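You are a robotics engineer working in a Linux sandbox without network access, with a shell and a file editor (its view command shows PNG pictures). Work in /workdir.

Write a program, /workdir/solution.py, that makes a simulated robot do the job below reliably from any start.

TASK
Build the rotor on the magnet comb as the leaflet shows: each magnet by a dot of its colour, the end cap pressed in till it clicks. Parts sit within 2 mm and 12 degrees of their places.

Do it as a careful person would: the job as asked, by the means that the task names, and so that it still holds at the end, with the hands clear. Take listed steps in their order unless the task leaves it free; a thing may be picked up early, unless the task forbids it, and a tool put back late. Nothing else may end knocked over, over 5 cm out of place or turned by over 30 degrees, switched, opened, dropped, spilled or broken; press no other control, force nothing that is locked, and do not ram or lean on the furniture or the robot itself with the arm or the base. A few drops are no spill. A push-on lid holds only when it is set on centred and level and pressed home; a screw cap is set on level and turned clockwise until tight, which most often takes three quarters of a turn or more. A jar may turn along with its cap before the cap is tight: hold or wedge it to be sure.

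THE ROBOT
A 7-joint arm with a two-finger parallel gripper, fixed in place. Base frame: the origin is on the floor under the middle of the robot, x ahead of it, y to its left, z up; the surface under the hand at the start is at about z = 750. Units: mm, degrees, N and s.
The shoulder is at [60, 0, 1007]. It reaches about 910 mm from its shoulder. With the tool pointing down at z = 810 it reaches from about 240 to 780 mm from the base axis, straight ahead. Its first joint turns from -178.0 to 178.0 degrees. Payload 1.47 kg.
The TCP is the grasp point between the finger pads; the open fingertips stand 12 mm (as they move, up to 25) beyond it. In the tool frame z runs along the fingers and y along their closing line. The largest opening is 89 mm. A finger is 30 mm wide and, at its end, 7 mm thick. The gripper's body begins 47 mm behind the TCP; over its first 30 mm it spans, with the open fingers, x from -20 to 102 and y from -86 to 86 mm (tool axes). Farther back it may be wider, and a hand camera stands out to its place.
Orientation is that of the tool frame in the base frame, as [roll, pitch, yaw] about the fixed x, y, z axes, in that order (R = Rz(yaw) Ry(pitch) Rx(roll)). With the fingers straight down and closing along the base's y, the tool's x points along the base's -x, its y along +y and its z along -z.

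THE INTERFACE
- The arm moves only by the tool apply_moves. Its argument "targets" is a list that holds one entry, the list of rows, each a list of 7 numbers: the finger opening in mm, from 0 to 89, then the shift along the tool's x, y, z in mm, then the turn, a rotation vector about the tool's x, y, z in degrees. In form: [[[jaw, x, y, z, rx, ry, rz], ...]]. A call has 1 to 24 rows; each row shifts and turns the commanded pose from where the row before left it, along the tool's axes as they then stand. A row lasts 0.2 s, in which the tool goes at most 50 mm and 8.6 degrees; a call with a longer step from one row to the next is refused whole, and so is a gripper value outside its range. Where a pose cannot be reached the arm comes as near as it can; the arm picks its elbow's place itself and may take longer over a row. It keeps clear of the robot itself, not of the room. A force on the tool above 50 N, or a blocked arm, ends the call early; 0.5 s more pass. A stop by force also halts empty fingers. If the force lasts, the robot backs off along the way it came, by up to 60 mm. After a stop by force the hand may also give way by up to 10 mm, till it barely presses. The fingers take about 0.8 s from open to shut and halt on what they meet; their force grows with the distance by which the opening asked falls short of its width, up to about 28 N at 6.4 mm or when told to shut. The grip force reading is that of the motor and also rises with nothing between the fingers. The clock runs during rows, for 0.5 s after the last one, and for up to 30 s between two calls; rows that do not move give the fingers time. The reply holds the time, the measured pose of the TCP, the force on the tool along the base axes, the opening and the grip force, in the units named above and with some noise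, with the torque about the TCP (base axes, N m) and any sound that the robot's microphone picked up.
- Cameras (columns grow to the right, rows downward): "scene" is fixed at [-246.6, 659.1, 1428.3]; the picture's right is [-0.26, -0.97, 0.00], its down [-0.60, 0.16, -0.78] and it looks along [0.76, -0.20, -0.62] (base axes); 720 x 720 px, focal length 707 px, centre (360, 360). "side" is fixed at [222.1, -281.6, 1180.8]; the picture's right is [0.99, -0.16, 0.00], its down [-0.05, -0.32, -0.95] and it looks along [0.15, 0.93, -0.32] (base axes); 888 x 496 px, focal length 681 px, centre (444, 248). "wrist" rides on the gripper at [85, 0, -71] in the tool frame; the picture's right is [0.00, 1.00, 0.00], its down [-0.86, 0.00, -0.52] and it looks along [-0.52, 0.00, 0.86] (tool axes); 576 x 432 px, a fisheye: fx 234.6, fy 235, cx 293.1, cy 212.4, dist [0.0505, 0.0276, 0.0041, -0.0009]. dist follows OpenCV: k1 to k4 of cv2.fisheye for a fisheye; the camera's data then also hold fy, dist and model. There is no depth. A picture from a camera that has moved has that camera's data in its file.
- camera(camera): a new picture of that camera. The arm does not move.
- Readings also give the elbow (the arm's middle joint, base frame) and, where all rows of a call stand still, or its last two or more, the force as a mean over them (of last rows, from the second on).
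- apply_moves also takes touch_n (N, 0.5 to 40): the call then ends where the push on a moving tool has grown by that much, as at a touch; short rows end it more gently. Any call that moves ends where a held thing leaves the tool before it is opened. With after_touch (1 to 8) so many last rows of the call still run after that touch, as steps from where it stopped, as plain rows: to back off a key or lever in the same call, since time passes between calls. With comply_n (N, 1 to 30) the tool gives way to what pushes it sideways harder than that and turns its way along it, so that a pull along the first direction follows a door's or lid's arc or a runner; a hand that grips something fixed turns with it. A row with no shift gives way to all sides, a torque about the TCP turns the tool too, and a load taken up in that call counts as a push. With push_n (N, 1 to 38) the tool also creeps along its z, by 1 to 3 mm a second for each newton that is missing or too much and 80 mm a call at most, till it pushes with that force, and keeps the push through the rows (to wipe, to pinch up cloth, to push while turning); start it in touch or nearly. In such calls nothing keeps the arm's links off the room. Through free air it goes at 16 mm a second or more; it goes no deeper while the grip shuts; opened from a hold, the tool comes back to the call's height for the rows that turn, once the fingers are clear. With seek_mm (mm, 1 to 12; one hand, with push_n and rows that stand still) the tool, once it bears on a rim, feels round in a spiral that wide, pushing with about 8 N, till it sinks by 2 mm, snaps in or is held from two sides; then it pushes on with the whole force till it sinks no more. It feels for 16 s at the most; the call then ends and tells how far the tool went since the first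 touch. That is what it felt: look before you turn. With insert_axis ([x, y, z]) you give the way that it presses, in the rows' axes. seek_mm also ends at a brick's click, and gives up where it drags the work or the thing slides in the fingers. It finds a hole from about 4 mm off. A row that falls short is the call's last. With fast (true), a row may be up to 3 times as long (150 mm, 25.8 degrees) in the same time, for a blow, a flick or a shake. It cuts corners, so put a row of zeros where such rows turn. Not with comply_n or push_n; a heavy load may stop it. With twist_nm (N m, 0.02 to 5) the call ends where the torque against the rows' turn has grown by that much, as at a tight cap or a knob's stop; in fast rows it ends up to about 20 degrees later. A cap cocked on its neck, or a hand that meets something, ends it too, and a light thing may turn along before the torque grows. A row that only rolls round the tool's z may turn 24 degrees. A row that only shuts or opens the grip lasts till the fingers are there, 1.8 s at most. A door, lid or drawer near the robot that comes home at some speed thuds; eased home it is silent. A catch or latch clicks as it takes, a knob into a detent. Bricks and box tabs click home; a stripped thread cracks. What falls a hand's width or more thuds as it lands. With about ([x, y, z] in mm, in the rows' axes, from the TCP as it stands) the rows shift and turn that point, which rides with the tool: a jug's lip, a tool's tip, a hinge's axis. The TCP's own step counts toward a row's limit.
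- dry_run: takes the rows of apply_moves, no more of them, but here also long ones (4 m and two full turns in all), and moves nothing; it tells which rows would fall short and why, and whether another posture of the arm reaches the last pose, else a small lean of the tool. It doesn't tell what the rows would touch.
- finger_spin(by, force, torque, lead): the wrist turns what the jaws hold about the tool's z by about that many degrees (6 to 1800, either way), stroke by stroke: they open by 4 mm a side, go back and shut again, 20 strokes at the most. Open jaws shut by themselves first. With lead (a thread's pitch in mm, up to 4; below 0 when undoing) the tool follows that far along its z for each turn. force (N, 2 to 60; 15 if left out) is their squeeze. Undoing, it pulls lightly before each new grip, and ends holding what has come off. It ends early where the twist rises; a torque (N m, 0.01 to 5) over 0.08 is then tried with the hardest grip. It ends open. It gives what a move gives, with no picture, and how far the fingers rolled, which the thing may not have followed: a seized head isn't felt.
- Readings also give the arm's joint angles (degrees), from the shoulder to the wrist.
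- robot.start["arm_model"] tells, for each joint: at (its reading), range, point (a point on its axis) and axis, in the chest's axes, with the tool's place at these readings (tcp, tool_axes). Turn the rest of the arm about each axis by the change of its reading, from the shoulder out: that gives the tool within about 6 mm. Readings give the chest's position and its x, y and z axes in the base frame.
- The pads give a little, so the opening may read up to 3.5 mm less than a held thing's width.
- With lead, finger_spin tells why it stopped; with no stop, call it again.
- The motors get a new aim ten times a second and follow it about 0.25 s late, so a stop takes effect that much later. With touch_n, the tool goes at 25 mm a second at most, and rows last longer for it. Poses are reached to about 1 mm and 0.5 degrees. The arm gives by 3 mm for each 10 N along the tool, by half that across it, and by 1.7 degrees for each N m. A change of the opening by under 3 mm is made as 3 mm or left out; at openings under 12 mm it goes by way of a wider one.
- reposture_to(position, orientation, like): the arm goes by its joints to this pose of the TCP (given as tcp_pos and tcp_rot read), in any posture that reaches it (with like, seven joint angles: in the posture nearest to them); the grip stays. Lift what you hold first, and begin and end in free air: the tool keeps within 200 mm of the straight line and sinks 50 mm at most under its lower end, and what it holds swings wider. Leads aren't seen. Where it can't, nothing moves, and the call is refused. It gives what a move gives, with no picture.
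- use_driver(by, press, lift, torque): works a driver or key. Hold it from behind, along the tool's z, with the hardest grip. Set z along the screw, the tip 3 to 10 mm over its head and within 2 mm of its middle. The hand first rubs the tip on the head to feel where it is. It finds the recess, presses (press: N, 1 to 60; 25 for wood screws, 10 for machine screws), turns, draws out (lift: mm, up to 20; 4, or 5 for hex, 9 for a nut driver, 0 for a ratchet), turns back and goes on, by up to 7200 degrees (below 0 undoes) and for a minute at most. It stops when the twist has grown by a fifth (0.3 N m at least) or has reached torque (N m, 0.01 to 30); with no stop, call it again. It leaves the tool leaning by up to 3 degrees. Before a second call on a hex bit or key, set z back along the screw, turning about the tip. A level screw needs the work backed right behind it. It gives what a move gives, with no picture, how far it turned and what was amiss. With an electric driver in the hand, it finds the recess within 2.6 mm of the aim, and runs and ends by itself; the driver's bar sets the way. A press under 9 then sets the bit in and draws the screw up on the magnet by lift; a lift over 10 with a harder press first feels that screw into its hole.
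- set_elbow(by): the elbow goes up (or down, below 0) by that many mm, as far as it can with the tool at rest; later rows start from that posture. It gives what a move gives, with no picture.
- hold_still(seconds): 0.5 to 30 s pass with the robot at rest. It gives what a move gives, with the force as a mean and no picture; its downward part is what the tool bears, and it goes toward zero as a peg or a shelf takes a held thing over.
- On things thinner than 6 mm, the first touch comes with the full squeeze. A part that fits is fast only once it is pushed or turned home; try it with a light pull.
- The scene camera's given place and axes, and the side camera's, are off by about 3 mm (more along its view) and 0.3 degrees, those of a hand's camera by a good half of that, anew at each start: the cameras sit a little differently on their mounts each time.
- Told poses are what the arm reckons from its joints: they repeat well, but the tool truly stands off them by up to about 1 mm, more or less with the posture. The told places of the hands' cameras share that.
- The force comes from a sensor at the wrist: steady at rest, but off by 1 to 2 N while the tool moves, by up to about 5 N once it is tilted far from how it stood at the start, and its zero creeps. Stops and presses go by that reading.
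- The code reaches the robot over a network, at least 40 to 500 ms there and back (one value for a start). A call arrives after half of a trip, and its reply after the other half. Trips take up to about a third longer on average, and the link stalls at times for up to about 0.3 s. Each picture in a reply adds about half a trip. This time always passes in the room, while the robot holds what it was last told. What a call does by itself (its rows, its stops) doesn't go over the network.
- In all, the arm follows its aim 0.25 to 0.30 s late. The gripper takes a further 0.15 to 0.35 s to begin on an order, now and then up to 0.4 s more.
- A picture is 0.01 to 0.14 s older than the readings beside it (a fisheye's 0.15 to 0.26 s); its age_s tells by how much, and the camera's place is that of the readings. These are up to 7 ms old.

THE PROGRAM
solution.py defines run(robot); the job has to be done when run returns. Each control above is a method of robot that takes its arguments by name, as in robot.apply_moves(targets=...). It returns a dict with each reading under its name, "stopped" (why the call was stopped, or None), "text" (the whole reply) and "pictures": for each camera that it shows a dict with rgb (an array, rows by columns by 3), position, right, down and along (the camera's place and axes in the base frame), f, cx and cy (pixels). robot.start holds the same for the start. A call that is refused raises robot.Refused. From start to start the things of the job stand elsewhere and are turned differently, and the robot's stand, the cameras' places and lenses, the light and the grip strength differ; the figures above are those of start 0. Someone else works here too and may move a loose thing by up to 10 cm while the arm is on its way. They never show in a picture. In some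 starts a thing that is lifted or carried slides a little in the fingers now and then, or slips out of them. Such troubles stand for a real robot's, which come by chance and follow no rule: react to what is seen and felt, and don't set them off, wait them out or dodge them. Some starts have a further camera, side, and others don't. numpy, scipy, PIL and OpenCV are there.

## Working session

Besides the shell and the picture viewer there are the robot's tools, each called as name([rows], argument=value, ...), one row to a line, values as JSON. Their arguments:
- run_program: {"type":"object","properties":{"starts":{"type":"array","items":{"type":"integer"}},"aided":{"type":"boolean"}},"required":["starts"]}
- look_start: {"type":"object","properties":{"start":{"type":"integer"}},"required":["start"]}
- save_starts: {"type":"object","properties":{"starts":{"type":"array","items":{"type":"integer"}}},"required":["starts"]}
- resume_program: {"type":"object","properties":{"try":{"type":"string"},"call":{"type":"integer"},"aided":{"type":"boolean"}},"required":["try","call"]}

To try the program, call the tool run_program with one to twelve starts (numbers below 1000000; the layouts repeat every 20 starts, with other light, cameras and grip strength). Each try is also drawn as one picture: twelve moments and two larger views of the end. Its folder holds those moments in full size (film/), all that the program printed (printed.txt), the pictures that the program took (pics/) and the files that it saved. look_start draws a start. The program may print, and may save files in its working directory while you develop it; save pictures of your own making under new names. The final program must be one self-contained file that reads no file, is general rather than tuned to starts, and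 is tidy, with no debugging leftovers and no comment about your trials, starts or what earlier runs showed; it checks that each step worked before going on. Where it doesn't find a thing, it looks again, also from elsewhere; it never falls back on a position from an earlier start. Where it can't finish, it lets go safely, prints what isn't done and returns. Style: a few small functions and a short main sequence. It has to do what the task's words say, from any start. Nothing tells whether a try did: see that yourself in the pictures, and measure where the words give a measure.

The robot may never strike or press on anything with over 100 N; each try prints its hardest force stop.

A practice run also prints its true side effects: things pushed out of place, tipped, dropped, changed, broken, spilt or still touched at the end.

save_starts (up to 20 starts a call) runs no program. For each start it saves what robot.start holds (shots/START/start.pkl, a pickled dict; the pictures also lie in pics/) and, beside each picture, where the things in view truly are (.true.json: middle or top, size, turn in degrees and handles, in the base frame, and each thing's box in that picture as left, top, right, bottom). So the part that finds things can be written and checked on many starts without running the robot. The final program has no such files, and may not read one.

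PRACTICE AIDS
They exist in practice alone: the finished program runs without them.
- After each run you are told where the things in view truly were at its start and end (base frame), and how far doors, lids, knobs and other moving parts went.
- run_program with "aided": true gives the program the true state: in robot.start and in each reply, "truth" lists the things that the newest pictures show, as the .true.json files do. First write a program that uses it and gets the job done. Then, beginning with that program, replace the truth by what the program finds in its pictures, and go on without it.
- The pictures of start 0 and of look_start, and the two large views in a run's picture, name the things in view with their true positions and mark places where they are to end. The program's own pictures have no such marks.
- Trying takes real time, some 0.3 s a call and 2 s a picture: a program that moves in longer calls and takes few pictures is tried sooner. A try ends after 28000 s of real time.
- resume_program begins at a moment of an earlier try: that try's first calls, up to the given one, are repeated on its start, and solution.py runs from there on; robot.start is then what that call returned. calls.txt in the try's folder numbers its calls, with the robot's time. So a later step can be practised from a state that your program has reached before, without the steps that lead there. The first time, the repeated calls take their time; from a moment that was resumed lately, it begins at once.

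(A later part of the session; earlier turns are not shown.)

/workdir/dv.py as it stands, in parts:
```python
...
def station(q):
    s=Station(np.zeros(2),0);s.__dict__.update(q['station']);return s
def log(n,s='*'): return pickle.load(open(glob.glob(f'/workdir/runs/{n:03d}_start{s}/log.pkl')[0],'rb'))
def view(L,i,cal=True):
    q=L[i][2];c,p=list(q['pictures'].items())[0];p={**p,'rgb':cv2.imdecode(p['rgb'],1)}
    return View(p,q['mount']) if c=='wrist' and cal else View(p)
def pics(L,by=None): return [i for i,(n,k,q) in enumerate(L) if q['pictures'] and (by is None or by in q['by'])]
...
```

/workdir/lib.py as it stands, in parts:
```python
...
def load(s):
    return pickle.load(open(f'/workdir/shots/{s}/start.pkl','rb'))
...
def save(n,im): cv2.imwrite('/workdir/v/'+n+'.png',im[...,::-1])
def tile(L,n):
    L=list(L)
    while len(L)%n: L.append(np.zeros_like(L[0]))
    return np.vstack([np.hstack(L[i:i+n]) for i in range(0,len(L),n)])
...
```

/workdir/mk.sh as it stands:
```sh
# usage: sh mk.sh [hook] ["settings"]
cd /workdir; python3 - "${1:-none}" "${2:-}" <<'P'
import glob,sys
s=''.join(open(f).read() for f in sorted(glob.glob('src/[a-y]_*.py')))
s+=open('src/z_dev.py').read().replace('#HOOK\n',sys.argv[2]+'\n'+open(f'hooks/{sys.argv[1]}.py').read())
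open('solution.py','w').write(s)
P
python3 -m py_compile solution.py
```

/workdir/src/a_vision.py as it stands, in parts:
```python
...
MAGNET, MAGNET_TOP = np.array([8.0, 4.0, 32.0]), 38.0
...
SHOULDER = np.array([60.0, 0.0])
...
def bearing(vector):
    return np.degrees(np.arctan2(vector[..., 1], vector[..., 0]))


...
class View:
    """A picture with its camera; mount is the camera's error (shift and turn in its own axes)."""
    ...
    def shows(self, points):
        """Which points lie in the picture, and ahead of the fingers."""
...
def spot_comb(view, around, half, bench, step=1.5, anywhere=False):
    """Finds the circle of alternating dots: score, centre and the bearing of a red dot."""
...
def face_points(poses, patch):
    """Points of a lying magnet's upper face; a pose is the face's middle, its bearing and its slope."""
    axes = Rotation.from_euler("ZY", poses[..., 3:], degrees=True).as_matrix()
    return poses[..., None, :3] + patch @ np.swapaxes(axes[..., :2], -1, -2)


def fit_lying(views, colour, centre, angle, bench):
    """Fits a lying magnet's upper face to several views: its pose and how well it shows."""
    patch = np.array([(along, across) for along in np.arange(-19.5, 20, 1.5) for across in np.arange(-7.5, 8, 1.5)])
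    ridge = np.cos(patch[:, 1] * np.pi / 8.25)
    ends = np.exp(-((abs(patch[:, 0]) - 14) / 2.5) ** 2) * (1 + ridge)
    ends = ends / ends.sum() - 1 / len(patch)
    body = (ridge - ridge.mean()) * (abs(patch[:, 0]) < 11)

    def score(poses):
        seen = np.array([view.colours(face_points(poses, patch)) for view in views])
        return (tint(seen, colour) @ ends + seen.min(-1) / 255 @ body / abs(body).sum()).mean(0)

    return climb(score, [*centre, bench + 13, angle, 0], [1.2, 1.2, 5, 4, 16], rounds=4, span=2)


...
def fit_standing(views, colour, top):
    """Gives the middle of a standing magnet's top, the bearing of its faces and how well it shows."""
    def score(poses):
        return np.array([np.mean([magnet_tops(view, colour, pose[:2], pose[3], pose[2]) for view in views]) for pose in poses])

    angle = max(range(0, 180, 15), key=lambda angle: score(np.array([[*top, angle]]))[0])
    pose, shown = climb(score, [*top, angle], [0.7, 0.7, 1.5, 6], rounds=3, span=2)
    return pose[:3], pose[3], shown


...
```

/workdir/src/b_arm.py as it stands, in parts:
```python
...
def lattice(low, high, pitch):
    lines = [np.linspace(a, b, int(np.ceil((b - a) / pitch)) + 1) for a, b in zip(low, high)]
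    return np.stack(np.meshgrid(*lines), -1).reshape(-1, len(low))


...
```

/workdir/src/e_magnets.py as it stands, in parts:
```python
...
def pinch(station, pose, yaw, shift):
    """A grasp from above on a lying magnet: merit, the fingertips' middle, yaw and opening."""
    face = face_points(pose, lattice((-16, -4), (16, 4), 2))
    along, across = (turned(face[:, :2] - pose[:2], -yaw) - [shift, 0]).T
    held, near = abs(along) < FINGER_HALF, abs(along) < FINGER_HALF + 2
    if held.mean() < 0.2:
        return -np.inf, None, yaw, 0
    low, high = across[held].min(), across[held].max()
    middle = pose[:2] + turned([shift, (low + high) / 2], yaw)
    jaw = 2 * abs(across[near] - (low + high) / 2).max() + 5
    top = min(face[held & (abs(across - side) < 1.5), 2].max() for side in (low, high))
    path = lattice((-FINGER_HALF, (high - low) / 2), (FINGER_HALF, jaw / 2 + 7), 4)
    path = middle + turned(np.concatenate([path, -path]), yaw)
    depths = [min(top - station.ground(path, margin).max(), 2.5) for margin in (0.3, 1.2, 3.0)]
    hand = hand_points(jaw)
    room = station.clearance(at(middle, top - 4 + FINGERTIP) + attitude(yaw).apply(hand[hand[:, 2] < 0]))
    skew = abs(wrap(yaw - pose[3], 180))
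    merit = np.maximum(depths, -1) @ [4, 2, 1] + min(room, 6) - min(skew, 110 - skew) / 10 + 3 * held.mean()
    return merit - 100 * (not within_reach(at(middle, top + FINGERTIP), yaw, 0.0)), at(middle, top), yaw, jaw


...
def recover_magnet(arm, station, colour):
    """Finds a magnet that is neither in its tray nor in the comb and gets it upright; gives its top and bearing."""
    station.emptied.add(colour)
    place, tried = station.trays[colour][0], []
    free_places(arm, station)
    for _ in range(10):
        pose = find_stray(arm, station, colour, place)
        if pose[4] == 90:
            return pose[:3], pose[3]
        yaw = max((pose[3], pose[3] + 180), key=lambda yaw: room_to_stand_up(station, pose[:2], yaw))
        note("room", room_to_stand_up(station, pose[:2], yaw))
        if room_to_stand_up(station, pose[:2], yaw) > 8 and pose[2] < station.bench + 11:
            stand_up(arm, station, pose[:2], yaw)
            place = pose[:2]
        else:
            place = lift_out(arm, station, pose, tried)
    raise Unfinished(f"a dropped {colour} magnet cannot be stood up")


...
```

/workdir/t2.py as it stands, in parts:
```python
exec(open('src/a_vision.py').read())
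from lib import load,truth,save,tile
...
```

```bash
cd /workdir; cat runs/009_start14/notes.txt | cut -c1-220; cat src/z_dev.py | head -20
```

```text
[24] cal 0.34 8
[28] tray [381.82 464.95] 315.13 [0.34 0.36 0.36 0.36 0.31 0.32 0.34]
[30] tray [621.18 224.99] 315.02 [0.27 0.31 0.31 0.3  0.27 0.28 0.29]
[34] ring 0.85 0.55 [-157.   12.]
[43] lowered [0. 0.] 23.6
[51] in tray [0.33 0.35 0.38 0.35 0.31 0.32 0.31]
[60] lowered [0. 0.] 43.65
[70] dropped 30.72
[74] in tray [0.   0.   0.37 0.33 0.31 0.31 0.31]
[83] lowered [0. 0.] 43.4
[94] lowered [0. 0.] 43.5
[105] lowered [0. 0.] 43.5
[115] dropped 29.21
[119] in tray [ 0.   -0.01  0.    0.    0.03  0.01  0.32]
[128] lowered [0. 0.] 43.3
[134] in tray [ 0.    0.01 -0.02  0.01  0.03  0.01  0.02]
[142] lying [(np.float32(0.46), [-172.0, -55.0], 144), (np.float32(0.45), [-157.0, -92.0], 102), (np.float32(0.42), [-172.0, -56.0], 144)]
[148] lying [(np.float32(0.45), [-172.0, -54.0], 144), (np.float32(0.45), [-171.0, -53.0], 144), (np.float32(0.36), [-172.0, -52.0], 144)]
[148] Lying [405.53 492.42 757.9  144.64   0.  ] 0.59 TRUE [405.0, 494.0, 758.0] -125.0 90
[148] room -0.24
[150] Pinch 22.98 90.0 [ 8.68 12.23] 37.0 [  15. -165.] 160.0
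[155] Ground 0.6 32.0
[166] lying [(np.float32(0.44), [14.0, -167.0], 114), (np.float32(0.45), [14.0, -165.0], 120), (np.float32(0.36), [16.0, -165.0], 120)]
[166] Lying [458.61 281.16 752.1  115.76  -1.54] 0.54 TRUE [459.0, 283.0, 752.0] -154.0 90
[166] room 24.26
[172] Ground 0.71 8.0
[177] Stood 0.95 [0.1 0.5 0.3]
[187] lying [(np.float32(0.14), [-139.0, -112.0], 60), (np.float32(0.1), [-153.0, -126.0], 144), (np.float32(0.15), [-139.0, -114.0], 60)]
[187] standing 0.44 [458.61 282.16 778.1 ]
[187] Standing [458.19 282.27 778.34] 26.4 0.41 TRUE [459.0, 283.0, 766.0] -154.0 0
[196] lowered [0. 0.] 43.62
[202] in tray [ 0.01  0.01 -0.    0.    0.02  0.02  0.02]
[210] lying [(np.float32(0.45), [-161.0, -96.0], 102), (np.float32(0.45), [-157.0, -92.0], 102), (np.float32(0.37), [-159.0, -95.0], 102)]
[210] Lying [386.7  455.36 758.3  103.22  -2.56] 0.54 TRUE [387.0, 457.0, 758.0] -167.0 90
[210] room -inf
[212] Pinch 11.94 110.0 [0. 0.] 37.78 [  15. -165.] 160.0
[217] Ground 1.01 32.3
[228] lying [(np.float32(0.44), [14.0, -165.0], 54), (np.float32(0.45), [14.0, -164.0], 54), (np.float32(0.35), [18.0, -164.0], 48)]
[228] Lying [459.43 281.84 752.1   46.26  -5.38] 0.54 TRUE [460.0, 283.0, 752.0] 135.0 90
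[228] room -inf
[230] Pinch 26.15 0.0 [-2.07 -2.17] 13.0 [  15. -165.] 160.0
[236] Ground 0.48 8.0
[247] lying [(np.float32(0.44), [14.0, -165.0], 114), (np.float32(0.44), [13.0, -163.0], 120), (np.float32(0.35), [16.0, -164.0], 120)]
[247] Lying [459.   282.66 751.62 115.22  -0.51] 0.53 TRUE [460.0, 284.0, 752.0] -155.0 90
[247] room 24.08
[253] Ground 0.71 8.0
[258] Stood 0.85 [0.1 0.7 0.7]
[268] lying [(np.float32(0.12), [-151.0, -128.0], 144), (np.float32(0.09), [-153.0, -126.0], 144), (np.float32(0.06), [-150.0, -126.0], 144)]
[268] standing 0.45 [460.   284.66 781.1 ]
[268] Standing [458.43 284.66 778.64] 24.36 0.43 TRUE [459.0, 286.0, 766.0] -155.0 180
[277] lowered [0. 0.] 43.47


# ---- practice only
import pickle, traceback, time
_LOG = []
_STATE = {}
np.set_printoptions(suppress=True)
_NOTES = []
def note(*a):
    line = " ".join(str(x) for x in [f"[{len(_LOG)}]", *[np.round(x, 2) if isinstance(x, (float, np.floating, np.ndarray)) else x for x in a]])
    _NOTES.append(line)
    if a[0].isupper(): print(line)
def truth_of(colour, pose):
    T = [t for n, k, q in _LOG[-6:] for t in q.get("truth", []) if colour in t["name"]]
    if not T: return ""
    t = min(T, key=lambda t: np.linalg.norm(np.array(t["centre"]) - pose[:3]))
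    return f"TRUE {t['centre']} {t['yaw']} {t['tilt']}"
class _Rec:
    def __init__(s, robot):
        s.r = robot; s.start = robot.start; s.Refused = robot.Refused
```

```bash
cd /workdir; python3 - <<'E'
s=open('src/a_vision.py').read()
s=s.replace('''    """Points of a lying magnet's upper face; a pose is the face's middle, its bearing and its slope."""''','''    """Points of a lying magnet's middle plane; a pose is its middle, its bearing and its slope."""''')
s=s.replace('''    """Fits a lying magnet's upper face to several views: its pose and how well it shows."""''','''    """Fits a lying magnet to several views: its pose and how well it shows."""''')
s=s.replace('''[*centre, bench + 13, angle, 0]''','''[*centre, bench + 11, angle, 0]''')
s=s.replace('''    return pose[:3], pose[3], shown
''','''    # The top band's flanks draw the fit below the top.
    return pose[:3] + [0, 0, 3], pose[3], shown
''')
open('src/a_vision.py','w').write(s)
s=open('src/e_magnets.py').read()
s=s.replace('''    face = face_points(pose, lattice((-16, -4), (16, 4), 2))
''','''    face = face_points(pose, lattice((-16, -4), (16, 4), 2)) + [0, 0, MAGNET[1] / 2]
''')
s=s.replace("pose[2] < station.bench + 11","pose[2] < station.bench + 5")
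open('src/e_magnets.py','w').write(s)
E
sh mk.sh drop "SEED=0;PROB=0.55;FAR=100;DROPS={'red':4,'blue':4}"
```

```text
(no output)
```

run_program(starts=[15,16,17,18], aided=true)

```text
start 15: the program ran to its end; ended at 312 s after 181 calls; force stops 1, the hardest at 170 N; side effects: none; picture: runs/010_start15/film.png
truly, at the start (base frame, mm): steel rotor ring middle [371.0, 458.0, 769.0], turned 120.0 degrees; red magnet blank middle [195.0, 410.0, 772.0], turned -45.0 degrees; red magnet blank middle [215.0, 390.0, 772.0], turned -45.0 degrees; red magnet blank middle [235.0, 371.0, 772.0], turned -45.0 degrees; red magnet blank middle [254.0, 351.0, 772.0], turned -45.0 degrees; red magnet blank middle [236.0, 431.0, 772.0], turned -45.0 degrees; red magnet blank middle [256.0, 412.0, 772.0], turned -45.0 degrees; red magnet blank middle [276.0, 392.0, 772.0], turned -45.0 degrees; blue magnet blank middle [436.0, 170.0, 772.0], turned -45.0 degrees; blue magnet blank middle [455.0, 150.0, 772.0], turned -45.0 degrees; blue magnet blank middle [475.0, 130.0, 772.0], turned -45.0 degrees; blue magnet blank middle [495.0, 111.0, 772.0], turned -45.0 degrees; blue magnet blank middle [477.0, 191.0, 772.0], turned -45.0 degrees; blue magnet blank middle [496.0, 171.0, 772.0], turned -45.0 degrees; blue magnet blank middle [516.0, 152.0, 772.0], turned -45.0 degrees; spoked end cap middle [283.0, 248.0, 761.0], turned -160.0 degrees
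truly, at the end (base frame, mm): steel rotor ring middle [424.0, 340.0, 793.0], turned -25.0 degrees; red magnet blank middle [264.0, 371.0, 760.0], turned -149.0 degrees; red magnet blank middle [248.0, 395.0, 758.0], turned 37.0 degrees; red magnet blank middle [447.0, 347.0, 790.0], turned -72.0 degrees; red magnet blank middle [432.0, 362.0, 790.0], turned -21.0 degrees; red magnet blank middle [300.0, 401.0, 766.0], turned -44.0 degrees; red magnet blank middle [325.0, 383.0, 766.0], turned -45.0 degrees; red magnet blank middle [411.0, 360.0, 790.0], turned 33.0 degrees; blue magnet blank middle [436.0, 170.0, 772.0], turned -45.0 degrees; blue magnet blank middle [455.0, 150.0, 772.0], turned -45.0 degrees; blue magnet blank middle [475.0, 130.0, 772.0], turned -45.0 degrees; blue magnet blank middle [495.0, 111.0, 772.0], turned -45.0 degrees; blue magnet blank middle [477.0, 191.0, 772.0], turned -45.0 degrees; blue magnet blank middle [496.0, 171.0, 772.0], turned -45.0 degrees; blue magnet blank middle [516.0, 152.0, 772.0], turned -45.0 degrees; spoked end cap middle [283.0, 248.0, 761.0], turned -160.0 degrees
[152] STOP stopped in row 2: the held thing left the tool; the commande ['mount_magnets', 'recover_magnet', 'lift_out'] 6 [-148.  -88.] 817.0
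[181] STOP stopped in row 3: the force on the tool passed its limit at  ['mount_magnets', 'recover_magnet', 'lift_out'] 6 [-154.  -96.] 790.0
Traceback (most recent call last):
  File "solution.py", line 1094, in run
    _run(_Rec(robot))
    ~~~~^^^^^^^^^^^^^
  File "solution.py", line 1026, in run
    mount_magnets(arm, station, "red")
    ~~~~~~~~~~~~~^^^^^^^^^^^^^^^^^^^^^
  File "solution.py", line 1088, in mount_magnets
    _mount(arm, station, colour)
    ~~~~~~^^^^^^^^^^^^^^^^^^^^^^
  File "solution.py", line 1011, in mount_magnets
    magnets = magnets_in_tray(arm, station, colour) or [recover_magnet(arm, station, colour)]
                                                        ~~~~~~~~~~~~~~^^^^^^^^^^^^^^^^^^^^^^
  File "solution.py", line 960, in recover_magnet
    place = lift_out(arm, station, pose, tried)
  File "solution.py", line 918, in lift_out
    arm.rise(station.travel, step=20)
    ~~~~~~~~^^^^^^^^^^^^^^^^^^^^^^^^^
  File "solution.py", line 470, in rise
    self.go(at(self.position[:2], height), step=step)
    ~~~~~~~^^^^^^^^^^^^^^^^^^^^^^^^^^^^^^^^^^^^^^^^^^
  File "solution.py", line 466, in go
    raise Unfinished(f"the hand does not get to {np.round(position)}")
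<run_path>.Unfinished: the hand does not get to [246. 388. 868.]

real 226

start 16: the program ran to its end; ended at 648 s after 366 calls; force stops 0; side effects: rotor red is still touched; picture: runs/010_start16/film.png
truly, at the start (base frame, mm): steel rotor ring middle [361.0, -51.0, 769.0], turned 122.0 degrees; red magnet blank middle [378.0, 202.0, 772.0], turned -90.0 degrees; red magnet blank middle [378.0, 174.0, 772.0], turned -90.0 degrees; red magnet blank middle [378.0, 146.0, 772.0], turned -90.0 degrees; red magnet blank middle [378.0, 118.0, 772.0], turned -90.0 degrees; red magnet blank middle [422.0, 188.0, 772.0], turned -90.0 degrees; red magnet blank middle [422.0, 160.0, 772.0], turned -90.0 degrees; red magnet blank middle [422.0, 132.0, 772.0], turned -90.0 degrees; blue magnet blank middle [378.0, -138.0, 772.0], turned -90.0 degrees; blue magnet blank middle [378.0, -166.0, 772.0], turned -90.0 degrees; blue magnet blank middle [378.0, -194.0, 772.0], turned -90.0 degrees; blue magnet blank middle [378.0, -222.0, 772.0], turned -90.0 degrees; blue magnet blank middle [422.0, -152.0, 772.0], turned -90.0 degrees; blue magnet blank middle [422.0, -180.0, 772.0], turned -90.0 degrees; blue magnet blank middle [422.0, -208.0, 772.0], turned -90.0 degrees; spoked end cap middle [514.0, -180.0, 761.0], turned -29.0 degrees
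truly, at the end (base frame, mm): steel rotor ring middle [490.0, -10.0, 793.0], turned 171.0 degrees; red magnet blank middle [512.0, -20.0, 790.0], turned -113.0 degrees; red magnet blank middle [512.0, 0.0, 790.0], turned -63.0 degrees; red magnet blank middle [325.0, -45.0, 752.0], turned 160.0 degrees; red magnet blank middle [320.0, -23.0, 766.0], turned -108.0 degrees; red magnet blank middle [496.0, 14.0, 790.0], turned -12.0 degrees; red magnet blank middle [452.0, 133.0, 756.0], turned -61.0 degrees; red magnet blank middle [475.0, 9.0, 790.0], turned 38.0 degrees; blue magnet blank middle [378.0, -138.0, 772.0], turned -90.0 degrees; blue magnet blank middle [378.0, -166.0, 772.0], turned -90.0 degrees; blue magnet blank middle [378.0, -194.0, 772.0], turned -90.0 degrees; blue magnet blank middle [378.0, -222.0, 772.0], turned -90.0 degrees; blue magnet blank middle [422.0, -152.0, 772.0], turned -90.0 degrees; blue magnet blank middle [422.0, -180.0, 772.0], turned -90.0 degrees; blue magnet blank middle [422.0, -208.0, 772.0], turned -90.0 degrees; spoked end cap middle [514.0, -180.0, 761.0], turned -29.0 degrees
[57] STOP stopped in row 4: the held thing left the tool; the commande ['mount_magnets', 'take_magnet', 'rise'] 5 [-212. -112.] 864.0
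[234] STOP stopped in row 6: the held thing left the tool; the commande ['mount_magnets', 'recover_magnet', 'lift_out'] 24 [  15. -165.] 844.0
[283] STOP stopped in row 5: the held thing left the tool; the commande ['mount_magnets', 'recover_magnet', 'lift_out'] 6 [   7. -163.] 850.0
Traceback (most recent call last):
  File "solution.py", line 1094, in run
    _run(_Rec(robot))
    ~~~~^^^^^^^^^^^^^
  File "solution.py", line 1026, in run
    mount_magnets(arm, station, "red")
    ~~~~~~~~~~~~~^^^^^^^^^^^^^^^^^^^^^
  File "solution.py", line 1088, in mount_magnets
    _mount(arm, station, colour)
    ~~~~~~^^^^^^^^^^^^^^^^^^^^^^
  File "solution.py", line 1011, in mount_magnets
    magnets = magnets_in_tray(arm, station, colour) or [recover_magnet(arm, station, colour)]
                                                        ~~~~~~~~~~~~~~^^^^^^^^^^^^^^^^^^^^^^
  File "solution.py", line 957, in recover_magnet
    stand_up(arm, station, pose[:2], yaw)
    ~~~~~~~~^^^^^^^^^^^^^^^^^^^^^^^^^^^^^
  File "solution.py", line 931, in stand_up
    grip_on_ground(arm, grip, 18.0)
    ~~~~~~~~~~~~~~^^^^^^^^^^^^^^^^^
  File "solution.py", line 899, in grip_on_ground
    arm.go(position + [0, 0, 16], jaw=jaw)
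    ~~~~~~^^^^^^^^^^^^^^^^^^^^^^^^^^^^^^^^
  File "solution.py", line 466, in go
    raise Unfinished(f"the hand does not get to {np.round(position)}")
<run_path>.Unfinished: the hand does not get to [333. -23. 791.]

real 505

start 17: the program ran to its end; ended at 307 s after 179 calls; force stops 0; side effects: rotor red is still touched; picture: runs/010_start17/film.png
truly, at the start (base frame, mm): steel rotor ring middle [302.0, 613.0, 769.0], turned -132.0 degrees; red magnet blank middle [195.0, 552.0, 772.0], turned -45.0 degrees; red magnet blank middle [215.0, 532.0, 772.0], turned -45.0 degrees; red magnet blank middle [235.0, 512.0, 772.0], turned -45.0 degrees; red magnet blank middle [254.0, 492.0, 772.0], turned -45.0 degrees; red magnet blank middle [236.0, 573.0, 772.0], turned -45.0 degrees; red magnet blank middle [256.0, 553.0, 772.0], turned -45.0 degrees; red magnet blank middle [276.0, 533.0, 772.0], turned -45.0 degrees; blue magnet blank middle [435.0, 311.0, 772.0], turned -45.0 degrees; blue magnet blank middle [455.0, 292.0, 772.0], turned -45.0 degrees; blue magnet blank middle [475.0, 272.0, 772.0], turned -45.0 degrees; blue magnet blank middle [495.0, 252.0, 772.0], turned -45.0 degrees; blue magnet blank middle [476.0, 333.0, 772.0], turned -45.0 degrees; blue magnet blank middle [496.0, 313.0, 772.0], turned -45.0 degrees; blue magnet blank middle [516.0, 293.0, 772.0], turned -45.0 degrees; spoked end cap middle [345.0, 440.0, 761.0], turned -172.0 degrees
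truly, at the end (base frame, mm): steel rotor ring middle [424.0, 481.0, 793.0], turned -147.0 degrees; red magnet blank middle [447.0, 489.0, 790.0], turned -71.0 degrees; red magnet blank middle [205.0, 562.0, 760.0], turned -172.0 degrees; red magnet blank middle [318.0, 337.0, 793.0], turned 33.0 degrees; red magnet blank middle [292.0, 332.0, 752.0], turned -54.0 degrees; red magnet blank middle [316.0, 553.0, 752.0], turned -54.0 degrees; red magnet blank middle [432.0, 504.0, 790.0], turned -19.0 degrees; red magnet blank middle [411.0, 502.0, 790.0], turned 32.0 degrees; blue magnet blank middle [435.0, 311.0, 772.0], turned -45.0 degrees; blue magnet blank middle [455.0, 292.0, 772.0], turned -45.0 degrees; blue magnet blank middle [475.0, 272.0, 772.0], turned -45.0 degrees; blue magnet blank middle [495.0, 252.0, 772.0], turned -45.0 degrees; blue magnet blank middle [476.0, 333.0, 772.0], turned -45.0 degrees; blue magnet blank middle [496.0, 313.0, 772.0], turned -45.0 degrees; blue magnet blank middle [516.0, 293.0, 772.0], turned -45.0 degrees; spoked end cap middle [345.0, 439.0, 761.0], turned -172.0 degrees
Traceback (most recent call last):
  File "solution.py", line 1094, in run
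    _run(_Rec(robot))
    ~~~~^^^^^^^^^^^^^
  File "solution.py", line 1026, in run
    mount_magnets(arm, station, "red")
    ~~~~~~~~~~~~~^^^^^^^^^^^^^^^^^^^^^
  File "solution.py", line 1088, in mount_magnets
    _mount(arm, station, colour)
    ~~~~~~^^^^^^^^^^^^^^^^^^^^^^
  File "solution.py", line 1011, in mount_magnets
    magnets = magnets_in_tray(arm, station, colour) or [recover_magnet(arm, station, colour)]
                                                        ~~~~~~~~~~~~~~^^^^^^^^^^^^^^^^^^^^^^
  File "solution.py", line 957, in recover_magnet
    stand_up(arm, station, pose[:2], yaw)
    ~~~~~~~~^^^^^^^^^^^^^^^^^^^^^^^^^^^^^
  File "solution.py", line 934, in stand_up
    arm.go(at(stand[:2], station.bench + 65), lean=LOW_LEAN - 90)
    ~~~~~~^^^^^^^^^^^^^^^^^^^^^^^^^^^^^^^^^^^^^^^^^^^^^^^^^^^^^^^
  File "solution.py", line 466, in go
    raise Unfinished(f"the hand does not get to {np.round(position)}")
<run_path>.Unfinished: the hand does not get to [308. 351. 814.]

real 236

start 18: the program ran to its end; ended at 15 s after 5 calls; force stops 0; side effects: none; picture: runs/010_start18/film.png
truly, at the start (base frame, mm): steel rotor ring middle [305.0, 278.0, 769.0], turned -21.0 degrees; red magnet blank middle [378.0, 252.0, 772.0], turned -90.0 degrees; red magnet blank middle [378.0, 224.0, 772.0], turned -90.0 degrees; red magnet blank middle [378.0, 196.0, 772.0], turned -90.0 degrees; red magnet blank middle [378.0, 168.0, 772.0], turned -90.0 degrees; red magnet blank middle [422.0, 238.0, 772.0], turned -90.0 degrees; red magnet blank middle [422.0, 210.0, 772.0], turned -90.0 degrees; red magnet blank middle [422.0, 182.0, 772.0], turned -90.0 degrees; blue magnet blank middle [378.0, -88.0, 772.0], turned -90.0 degrees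; blue magnet blank middle [378.0, -116.0, 772.0], turned -90.0 degrees; blue magnet blank middle [378.0, -144.0, 772.0], turned -90.0 degrees; blue magnet blank middle [378.0, -172.0, 772.0], turned -90.0 degrees; blue magnet blank middle [422.0, -102.0, 772.0], turned -90.0 degrees; blue magnet blank middle [422.0, -130.0, 772.0], turned -90.0 degrees; blue magnet blank middle [422.0, -158.0, 772.0], turned -90.0 degrees; spoked end cap middle [521.0, -108.0, 761.0], turned -77.0 degrees
truly, at the end (base frame, mm): steel rotor ring middle [305.0, 278.0, 769.0], turned -21.0 degrees; red magnet blank middle [378.0, 252.0, 772.0], turned -90.0 degrees; red magnet blank middle [378.0, 224.0, 772.0], turned -90.0 degrees; red magnet blank middle [378.0, 196.0, 772.0], turned -90.0 degrees; red magnet blank middle [378.0, 168.0, 772.0], turned -90.0 degrees; red magnet blank middle [422.0, 238.0, 772.0], turned -90.0 degrees; red magnet blank middle [422.0, 210.0, 772.0], turned -90.0 degrees; red magnet blank middle [422.0, 182.0, 772.0], turned -90.0 degrees; blue magnet blank middle [378.0, -88.0, 772.0], turned -90.0 degrees; blue magnet blank middle [378.0, -116.0, 772.0], turned -90.0 degrees; blue magnet blank middle [378.0, -144.0, 772.0], turned -90.0 degrees; blue magnet blank middle [378.0, -172.0, 772.0], turned -90.0 degrees; blue magnet blank middle [422.0, -102.0, 772.0], turned -90.0 degrees; blue magnet blank middle [422.0, -130.0, 772.0], turned -90.0 degrees; blue magnet blank middle [422.0, -158.0, 772.0], turned -90.0 degrees; spoked end cap middle [521.0, -108.0, 761.0], turned -77.0 degrees
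Traceback (most recent call last):
  File "solution.py", line 1094, in run
    _run(_Rec(robot))
    ~~~~^^^^^^^^^^^^^
  File "solution.py", line 1022, in run
    feel_comb_top(arm, station)
    ~~~~~~~~~~~~~^^^^^^^^^^^^^^
  File "solution.py", line 571, in feel_comb_top
    raise Unfinished("the comb's top is not felt")
<run_path>.Unfinished: the comb's top is not felt

real 9
```

```bash
cd /workdir; cat > sl.py <<'E'
from dv import *
r,s,a,b=map(int,sys.argv[1:5])
L=log(r,s)
for i in range(a,min(b,len(L))):
    n,k,q=L[i]
    if n=='camera': print(i,'camera');continue
    print(i,'/'.join(q['by'][-5:-2]),len(k['targets'][0]),'jaw',round(k['targets'][0][0][0],1),k.get('touch_n',''),q['tcp_pos'],q['tcp_rot'],'F',q['wrist_force'],q['opening'],q['gripper_force'],np.round(q['joint angles']).astype(int).tolist(),(q['stopped'] or '')[11:110])
E
sed -n '/^\[13[0-9]\]/,$p' runs/010_start15/notes.txt | cut -c1-200; python3 sl.py 10 15 146 154;python3 sl.py 10 15 174 182
```

```text
[130] lowered [0. 0.] 43.15
[136] in tray [ 0.   -0.01  0.02  0.01  0.02  0.01  0.  ]
[144] lying [(np.float32(0.43), [-159.0, -85.0], 126), (np.float32(0.45), [-132.0, -85.0], 144), (np.float32(0.38), [-161.0, -88.0], 126)]
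[144] Lying [249.83 391.6  759.42 129.42  18.56] 0.49 TRUE [250.0, 391.0, 758.0] 38.0 90
[144] room 0.0
[146] Pinch 14.76 0.0 [ 7.62 -9.27] 13.0 [  45. -180.] -20.0
[151] Ground 0.69 0.0
[152] STOP stopped in row 2: the held thing left the tool; the commande ['mount_magnets', 'recover_magnet', 'lift_out'] 6 [-148.  -88.] 817.0
[159] lying [(np.float32(0.45), [-159.0, -87.0], 126), (np.float32(0.45), [-130.0, -92.0], 126), (np.float32(0.39), [-160.0, -88.0], 126)]
[159] Lying [250.55 390.86 759.42 128.24   2.56] 0.52 TRUE [250.0, 391.0, 758.0] 37.0 90
[159] room 0.0
[161] Pinch 14.24 0.0 [ 11.14 -14.14] 13.0 [  45. -180.] -20.0
[166] Ground 5.67 0.0
[173] lying [(np.float32(0.46), [-159.0, -85.0], 126), (np.float32(0.44), [-129.0, -95.0], 126), (np.float32(0.39), [-160.0, -87.0], 120)]
[173] Lying [250.39 390.74 759.58 127.86   4.86] 0.51 TRUE [250.0, 391.0, 758.0] 37.0 90
[173] room 0.0
[175] Pinch 14.0 90.0 [-4.74 -3.68] 36.88 [  45. -180.] -20.0
[180] Ground 6.68 15.7
[181] STOP stopped in row 3: the force on the tool passed its limit at  ['mount_magnets', 'recover_magnet', 'lift_out'] 6 [-154.  -96.] 790.0
146 recover_magnet/lift_out/go 14 jaw 13.0  [256.3, 382.4, 868.0] [-179.8, -0.3, -50.6] F [0.5, -0.2, 0.2] 12.4 0.0 [36, 1, 27, 134, -1, 45, 114] 
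147 lift_out/grip_on_ground/go 3 jaw 13.0  [257.3, 382.0, 804.1] [179.9, 0.3, -50.5] F [0.1, -0.1, 0.3] 12.4 0.1 [37, 10, 26, 137, -7, 35, 118] 
148 lift_out/grip_on_ground/feel 11 jaw 13.0 3 [257.5, 382.4, 787.3] [179.9, 0.2, -50.5] F [-0.4, -0.4, 0.8] 12.4 0.0 [37, 12, 25, 137, -9, 32, 120] row 11: the force on the tool changed by as much as was asked; the commanded pose now lies on the r
149 recover_magnet/lift_out/grip_on_ground 2 jaw 13.0  [257.5, 382.3, 788.2] [179.9, 0.3, -50.6] F [-0.3, -0.7, 0.3] 12.4 0.0 [37, 12, 25, 137, -9, 32, 120] 
150 recover_magnet/lift_out/grip_on_ground 2 jaw 0.0  [257.7, 382.7, 788.3] [179.9, 0.3, -50.5] F [0.0, -0.3, 1.6] 0.0 21.5 [37, 12, 25, 137, -9, 32, 120] 
151 lift_out/rise/go 6 jaw 0.0  [257.7, 382.2, 816.7] [-179.6, 0.0, -50.6] F [0.5, -0.2, 0.3] 0.0 19.9 [37, 8, 26, 137, -6, 36, 118] row 2: the held thing left the tool; the commanded pose is now the measured one
152 lift_out/rise/go 4 jaw 0.0  [257.5, 382.5, 868.3] [179.9, -0.1, -50.6] F [0.2, 0.1, 0.1] 0.0 19.8 [36, 1, 27, 134, -1, 46, 114] 
153 look_around/look_down_on/go 14 jaw 60.0  [189.7, 331.1, 868.3] [-179.9, -0.3, 44.9] F [0.2, -0.3, 0.2] 59.7 0.1 [46, -15, 23, 149, 8, 45, 18] 
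174 camera
175 recover_magnet/lift_out/go 6 jaw 36.9  [244.8, 386.9, 867.9] [-179.9, -0.3, 37.8] F [0.4, -0.2, -0.1] 37.3 0.2 [39, 0, 25, 134, 0, 45, 27] 
176 lift_out/grip_on_ground/go 3 jaw 36.9  [245.7, 387.6, 797.4] [179.9, 0.3, 37.7] F [0.2, -0.4, 0.1] 37.3 0.1 [40, 11, 24, 137, -8, 34, 32] 
177 lift_out/grip_on_ground/feel 11 jaw 36.9 3 [245.9, 387.7, 787.7] [179.9, 0.3, 37.7] F [0.3, -0.1, 1.0] 36.7 0.0 [40, 12, 23, 137, -9, 33, 33] row 7: the force on the tool changed by as much as was asked; the commanded pose now lies on the ro
178 recover_magnet/lift_out/grip_on_ground 2 jaw 36.9  [245.8, 387.3, 787.9] [-179.8, -0.4, 38.2] F [-0.1, 1.3, 0.4] 36.7 0.0 [40, 12, 24, 138, -9, 32, 33] 
179 recover_magnet/lift_out/grip_on_ground 2 jaw 0.0  [249.1, 383.1, 788.5] [179.8, -0.2, 38.0] F [5.3, -8.0, 3.9] 15.7 27.9 [40, 11, 23, 138, -9, 32, 32] 
180 lift_out/rise/go 6 jaw 0.0  [247.6, 380.5, 790.4] [179.6, -0.4, 37.7] F [-0.1, 0.3, -0.2] 0.0 22.3 [40, 11, 24, 138, -9, 32, 33] row 3: the force on the tool passed its limit at 170 N (the readings are from after the stop); the 
```

```bash
cd /workdir; python3 sl.py 10 16 358 367; python3 sl.py 10 17 168 180;  python3 sl.py 10 18 0 6
```

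```text
358 camera
359 look_around/look_down_on/go 3 jaw 60.0  [290.1, 11.2, 868.2] [-179.9, 0.1, 0.0] F [-0.3, -0.5, 0.1] 60.0 0.1 [16, -46, -15, 170, -13, 56, 13] 
360 camera
361 look_around/look_down_on/go 4 jaw 60.0  [288.9, -99.3, 867.8] [-179.8, 0.0, 0.0] F [-0.3, -0.4, 0.3] 60.0 0.1 [4, -43, -30, 166, -25, 55, -4] 
362 camera
363 recover_magnet/stand_up/go 16 jaw 18.0  [333.6, -22.6, 867.7] [179.9, -0.4, -110.2] F [-0.2, -0.6, 0.0] 17.6 0.0 [-7, -32, 3, 163, 2, 49, 104] 
364 recover_magnet/stand_up/go 10 jaw 18.0  [333.6, -22.6, 868.2] [-179.3, -59.9, -111.0] F [0.1, -0.8, -0.4] 17.6 0.1 [-11, 9, 38, 138, -39, 90, 161] 
365 stand_up/grip_on_ground/go 3 jaw 18.0  [334.6, -23.8, 803.1] [179.3, -61.4, -109.9] F [-1.4, -4.0, 41.3] 18.0 0.6 [-8, 23, 34, 136, -46, 87, 170] 
168 recover_magnet/stand_up/go 12 jaw 18.0  [334.6, 313.5, 867.5] [-179.9, 0.0, 125.1] F [0.1, 0.1, 0.3] 17.6 0.2 [129, -10, -80, 136, -13, 46, -67] 
169 recover_magnet/stand_up/go 10 jaw 18.0  [335.3, 312.8, 867.2] [-179.6, -59.9, 124.8] F [0.1, 0.1, 0.2] 17.6 0.1 [124, -62, -99, 138, -4, 42, -97] 
170 stand_up/grip_on_ground/go 3 jaw 18.0  [334.5, 312.9, 789.9] [180.0, -59.8, 124.7] F [0.1, 0.1, 0.3] 17.6 0.0 [130, -67, -112, 137, -8, 36, -102] 
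171 stand_up/grip_on_ground/feel 11 jaw 18.0 3 [334.1, 312.8, 775.3] [-179.9, -59.8, 124.7] F [0.2, -0.2, 0.5] 17.6 0.2 [132, -68, -114, 136, -10, 35, -103] row 11: the force on the tool changed by as much as was asked; the commanded pose now lies on the r
172 recover_magnet/stand_up/grip_on_ground 2 jaw 18.0  [334.0, 312.9, 775.3] [180.0, -59.8, 124.8] F [0.2, 0.0, 0.4] 17.6 0.0 [132, -68, -114, 137, -10, 35, -103] 
173 recover_magnet/stand_up/grip_on_ground 2 jaw 0.0  [334.4, 312.9, 776.1] [-180.0, -59.8, 125.3] F [-0.1, 0.0, 0.2] 7.9 28.3 [132, -68, -114, 136, -10, 36, -103] 
174 camera
175 stand_up/rise/go 4 jaw 0.0  [334.2, 312.7, 813.9] [179.5, -60.1, 125.6] F [0.1, 0.1, 0.0] 7.9 21.6 [128, -66, -108, 138, -8, 38, -101] 
176 recover_magnet/stand_up/go 14 jaw 0.0  [309.1, 349.1, 814.4] [-179.9, 25.4, 125.1] F [0.0, 0.5, 0.6] 7.9 27.9 [176, -59, -96, 120, -72, 95, -14] 
177 recover_magnet/stand_up/go 2 jaw 0.0  [308.8, 349.3, 814.6] [-179.8, 25.8, 125.2] F [0.2, 0.3, 0.2] 7.9 28.4 [176, -68, -92, 119, -76, 103, -13] 
178 recover_magnet/stand_up/go 2 jaw 0.0  [309.9, 348.3, 814.7] [-179.8, 25.8, 125.2] F [0.0, 0.3, 0.3] 7.9 27.5 [175, -67, -92, 120, -76, 103, -13] 
0 find_comb/look_down_on/go 23 jaw 88.9  [400.1, -118.9, 1009.6] [179.8, -0.2, -19.5] F [0.2, -0.1, -0.3] 88.9 0.0 [-10, -23, -8, 132, -3, 70, 3] 
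1 camera
2 run/feel_comb_top/go 6 jaw 0.0  [522.8, -138.4, 849.3] [-179.6, 0.3, -19.5] F [-0.1, -0.2, -0.1] 0.0 22.4 [-9, 12, -8, 123, 3, 46, 1] 
3 run/feel_comb_top 2 jaw 0.0  [522.9, -138.5, 849.8] [-179.6, 0.2, -19.4] F [0.0, 0.0, 0.0] 0.0 22.6 [-9, 12, -8, 123, 3, 45, 1] 
4 run/feel_comb_top/feel 19 jaw 0.0 3 [523.2, -138.8, 815.7] [179.7, -0.1, -19.4] F [-0.1, -0.3, -0.2] 0.0 22.6 [-9, 16, -8, 125, 3, 40, 1] 
```

```bash
cd /workdir; cat > t3.py <<'E'
from dv import *
from lib import load
L=log(10,18);v=view(L,1);print(spot_comb(v,np.array([523.,-138]),120,750,1.0),spot_comb(v,np.array([490.,40]),30,750,1.0))
st=load(18)
for k,p in st['pictures'].items(): print(k,spot_comb(View(p),np.array([300.,0]),750,750),spot_comb(View(p),np.array([490.,40]),30,750))
T=[v.rgb.astype(np.uint8)]
L=log(10,15);T.append(view(L,pics(L,'look_around')[-3]).rgb.astype(np.uint8))
save('a',tile(T,2))
for r,s in ((10,17),(10,16),(10,15),(8,7),(8,10)):
    L=log(r,s);out=[]
    for i,(n,k,q) in enumerate(L):
        if 'tcp_pos' in q and i%6==0: out.append(round(q['joint angles'][0]-bearing(np.array(q['tcp_pos'][:2])-SHOULDER)))
    print(s,out)
E
python3 t3.py
```

```text
(np.float32(0.11248661), array([ 523., -139.]), np.float32(-0.49931195)) (np.float32(0.14608955), array([492.,  40.]), np.float32(25.516481))
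scene (np.float32(0.09853221), array([484.5,  39. ]), np.float32(25.3802)) (np.float32(0.099434465), array([484.,  40.]), np.float32(-25.679688))
wrist (np.float32(0.10013798), array([ 480., -147.]), np.float32(-8.895705)) (np.float32(0.08977406), array([487. ,  35.5]), np.float32(-25.412136))
side (np.float32(0.04458651), array([724.5, 228. ]), np.float32(13.473346)) (np.float32(0.021962585), array([460.,  46.]), np.float32(-12.857142))
17 [16, 13, 29, 22, 11, 18, 26, 27, 29, 27, 32, 28, 34, 29, 26, 29, 28, 23, 17, 24, 17, 22, 23, 26, 46, 80]
16 [-2, -2, 0, 2, 1, 1, 1, -32, -32, -30, -12, -10, -26, -22, -22, -16, -26, -10, -23, -16, -20, -21, -37, -10, -5, 11, 15, 24, 11, 15, 26, 10, 0, 6, 22, 36, 9, 39, 14, 35, 94, 16, -4, 14]
15 [-10, -11, 6, -5, -17, 1, -18, -18, -17, -6, -17, -10, -15, -11, -13, -14, -22, -9, -25, -27, -24]
7 [2, 4, 20, 7, -5, 4, -4, 9, -2, 4, 0, 0, 0, 11, 11, -2, 4, 1, 1, -1, -5, -5, -8, -6, -14, -3, -4, -9, -8, -14, -4, 1, 15, 16, 2, 4, 4, 4]
10 [28, 25, 53, 38, 6, 32, 37, 37, 40, 31, 43, 31, 49, 46, 42, 43, 34, 43, 27, 32, 21, 28, 16, 30, 31, 28, 25, 27, 19, 39, 36, 46, 49, 48, 50, 43, 44]
```

View /workdir/v/a.png

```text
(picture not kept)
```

```bash
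cd /workdir; grep -vE "lying|in tray|standing" runs/010_start16/notes.txt | tail -42 | cut -c1-150; echo; grep -vE "lying|in tray|standing" runs/010_start17/notes.txt | tail -12 | cut -c1-150; python3 sl.py 9 14 166 181 | cut -c1-170
```

```text
[157] Lying [396.86 130.99 764.6   43.62 -21.38] 0.54 TRUE [397.0, 132.0, 764.0] -50.0 112
[157] room -inf
[159] Pinch 26.5 0.0 [0. 0.] 13.0 [  15. -165.] 160.0
[164] Ground -2.23 7.9
[175] Lying [324.83 -24.79 751.6   69.74  -2.56] 0.51 TRUE [325.0, -25.0, 752.0] -20.0 90
[175] room 25.08
[181] Ground 0.41 7.9
[186] Stood 0.05 [ 0.4 -0.1  1.1]
[196] Standing [325.11 -24.68 781.44] 157.44 0.4 
[205] lowered [0. 0.] 43.77
[225] Lying [403.86 132.47 761.6  110.     0.  ] 0.38 TRUE [404.0, 133.0, 760.0] -123.0 90
[225] room -5.2
[227] Pinch 20.0 80.0 [0. 0.] 37.9 [  15. -165.] 160.0
[231] Ground -2.4 31.9
[234] STOP stopped in row 6: the held thing left the tool; the commande ['mount_magnets', 'recover_magnet', 'lift_out'] 24 [  15. -165.] 844.0
[242] Lying [322.93 -28.58 755.   110.96   3.84] 0.36 TRUE [323.0, -28.0, 754.0] -160.0 90
[242] room 4.35
[244] Pinch 26.15 0.0 [ 1.07 -2.8 ] 13.0 [  15. -165.] 160.0
[248] Ground -2.97 4.0
[259] Lying [325.52 -25.5  756.28  70.14  -4.1 ] 0.35 TRUE [326.0, -26.0, 754.0] 159.0 90
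[259] room 25.24
[261] Pinch 26.15 0.0 [-1.02 -2.82] 13.0 [  15. -165.] 160.0
[265] Ground -3.14 4.0
[276] Lying [324.49 -26.67 755.48  70.27  -2.82] 0.36 TRUE [325.0, -27.0, 754.0] -20.0 90
[276] room 24.95
[278] Pinch 25.62 0.0 [3.04 8.47] 13.0 [  15. -165.] 160.0
[282] Ground -3.27 4.0
[283] STOP stopped in row 5: the held thing left the tool; the commande ['mount_magnets', 'recover_magnet', 'lift_out'] 6 [   7. -163.] 850.0
[290] Lying [330.79 -29.15 751.6   69.74  -3.58] 0.51 TRUE [331.0, -29.0, 752.0] 160.0 90
[290] room 19.52
[296] Ground 0.51 7.9
[301] Stood -0.25 [ 0.4 -0.4  1.3]
[317] Lying [411.83 100.76 757.48  14.14  -3.84] 0.5 TRUE [412.0, 101.0, 758.0] -76.0 90
[317] room -inf
[319] Pinch 26.15 0.0 [-2.91 -0.73] 13.0 [  15. -165.] 160.0
[325] Ground 0.02 7.9
[336] Lying [319.65 -23.34 754.68  71.87  -5.38] 0.35 TRUE [320.0, -23.0, 754.0] 70.0 90
[336] room 21.45
[342] Ground 0.31 4.0
[347] Stood 1.15 [ 0.7 -0.4  1.8]
[363] Lying [324.76 -44.82 751.6   69.62  -3.58] 0.5 TRUE [325.0, -45.0, 752.0] 160.0 90
[363] room 19.52

[82] dropped 89.68
[94] dropped 76.93
[106] dropped 91.0
[119] lowered [0. 0.] 43.4
[130] lowered [0. 0.] 43.5
[150] Lying [328.4  479.77 752.42 126.26   3.84] 0.53 TRUE [328.0, 481.0, 752.0] 36.0 90
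[150] room -7.1
[152] Pinch 21.05 10.0 [-5.9   6.85] 17.38 [  30. -180.] -20.0
[157] Ground 0.62 12.1
[168] Lying [321.1  331.66 752.1  125.04  -2.82] 0.52 TRUE [322.0, 333.0, 752.0] 34.0 90
[168] room 21.8
[174] Ground 0.71 7.9
166 recover_magnet/stand_up/go 16 jaw 18.0  [448.7, 302.6, 867.0] [-179.9, -0.2, -64.4] F [0.0, 0.6, 0.0] 18.2 0.1 [105, 36, -76, 118, 41, 59, 74] 
167 recover_magnet/stand_up/go 10 jaw 18.0  [448.5, 302.6, 866.9] [-179.8, -60.2, -64.1] F [0.1, 0.4, 0.1] 18.2 0.0 [113, 74, -76, 99, 14, 75, 100] 
168 stand_up/grip_on_ground/go 3 jaw 18.0  [448.3, 301.9, 790.5] [179.9, -59.9, -64.1] F [0.0, 0.6, -0.1] 18.2 0.0 [111, 80, -70, 98, 18, 72, 104] 
169 stand_up/grip_on_ground/feel 11 jaw 18.0 3 [448.3, 301.9, 775.3] [179.9, -59.9, -64.1] F [0.0, 0.3, 0.9] 18.2 0.2 [110, 81, -69, 97, 19, 71, 105] row 10: the force on
170 recover_magnet/stand_up/grip_on_ground 2 jaw 18.0  [448.3, 301.9, 775.3] [179.9, -59.9, -64.1] F [0.1, 0.3, 0.4] 18.2 0.1 [110, 81, -69, 97, 19, 71, 105] 
171 recover_magnet/stand_up/grip_on_ground 2 jaw 0.0  [448.2, 302.2, 776.1] [179.9, -59.9, -64.1] F [-0.1, 0.3, 0.9] 8.0 22.3 [110, 81, -69, 97, 19, 71, 105] 
172 camera
173 stand_up/rise/go 4 jaw 0.0  [448.5, 302.0, 814.6] [-179.9, -60.3, -64.8] F [0.1, 0.3, -0.2] 8.0 22.6 [111, 78, -72, 98, 16, 74, 103] 
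174 recover_magnet/stand_up/go 14 jaw 0.0  [469.0, 261.4, 813.7] [180.0, 30.3, -64.1] F [0.3, 0.6, 0.4] 8.0 23.3 [70, 31, -54, 120, 63, 66, 43] 
175 camera
176 recover_magnet/stand_up/feel 23 jaw 0.0 1.5 [468.9, 260.3, 789.2] [-180.0, 29.7, -64.1] F [0.1, 0.5, 0.3] 8.0 23.4 [69, 34, -52, 120, 66, 65, 41] row 20: the force on
177 camera
178 mount_magnets/recover_magnet/stand_up 2 jaw 30.0  [468.9, 260.3, 789.3] [-180.0, 29.7, -64.1] F [0.1, 0.6, 0.1] 30.1 0.0 [69, 34, -52, 120, 66, 65, 41] 
179 stand_up/rise/go 5 jaw 30.0  [468.8, 259.5, 867.1] [-179.9, 30.2, -64.2] F [0.1, 0.7, 0.1] 30.1 0.0 [74, 23, -58, 119, 55, 68, 50] 
180 recover_magnet/stand_up/go 6 jaw 30.0  [468.2, 260.0, 867.0] [179.9, 0.1, -64.5] F [0.0, 0.7, 0.4] 30.1 0.1 [99, 28, -72, 120, 33, 55, 73] 
```

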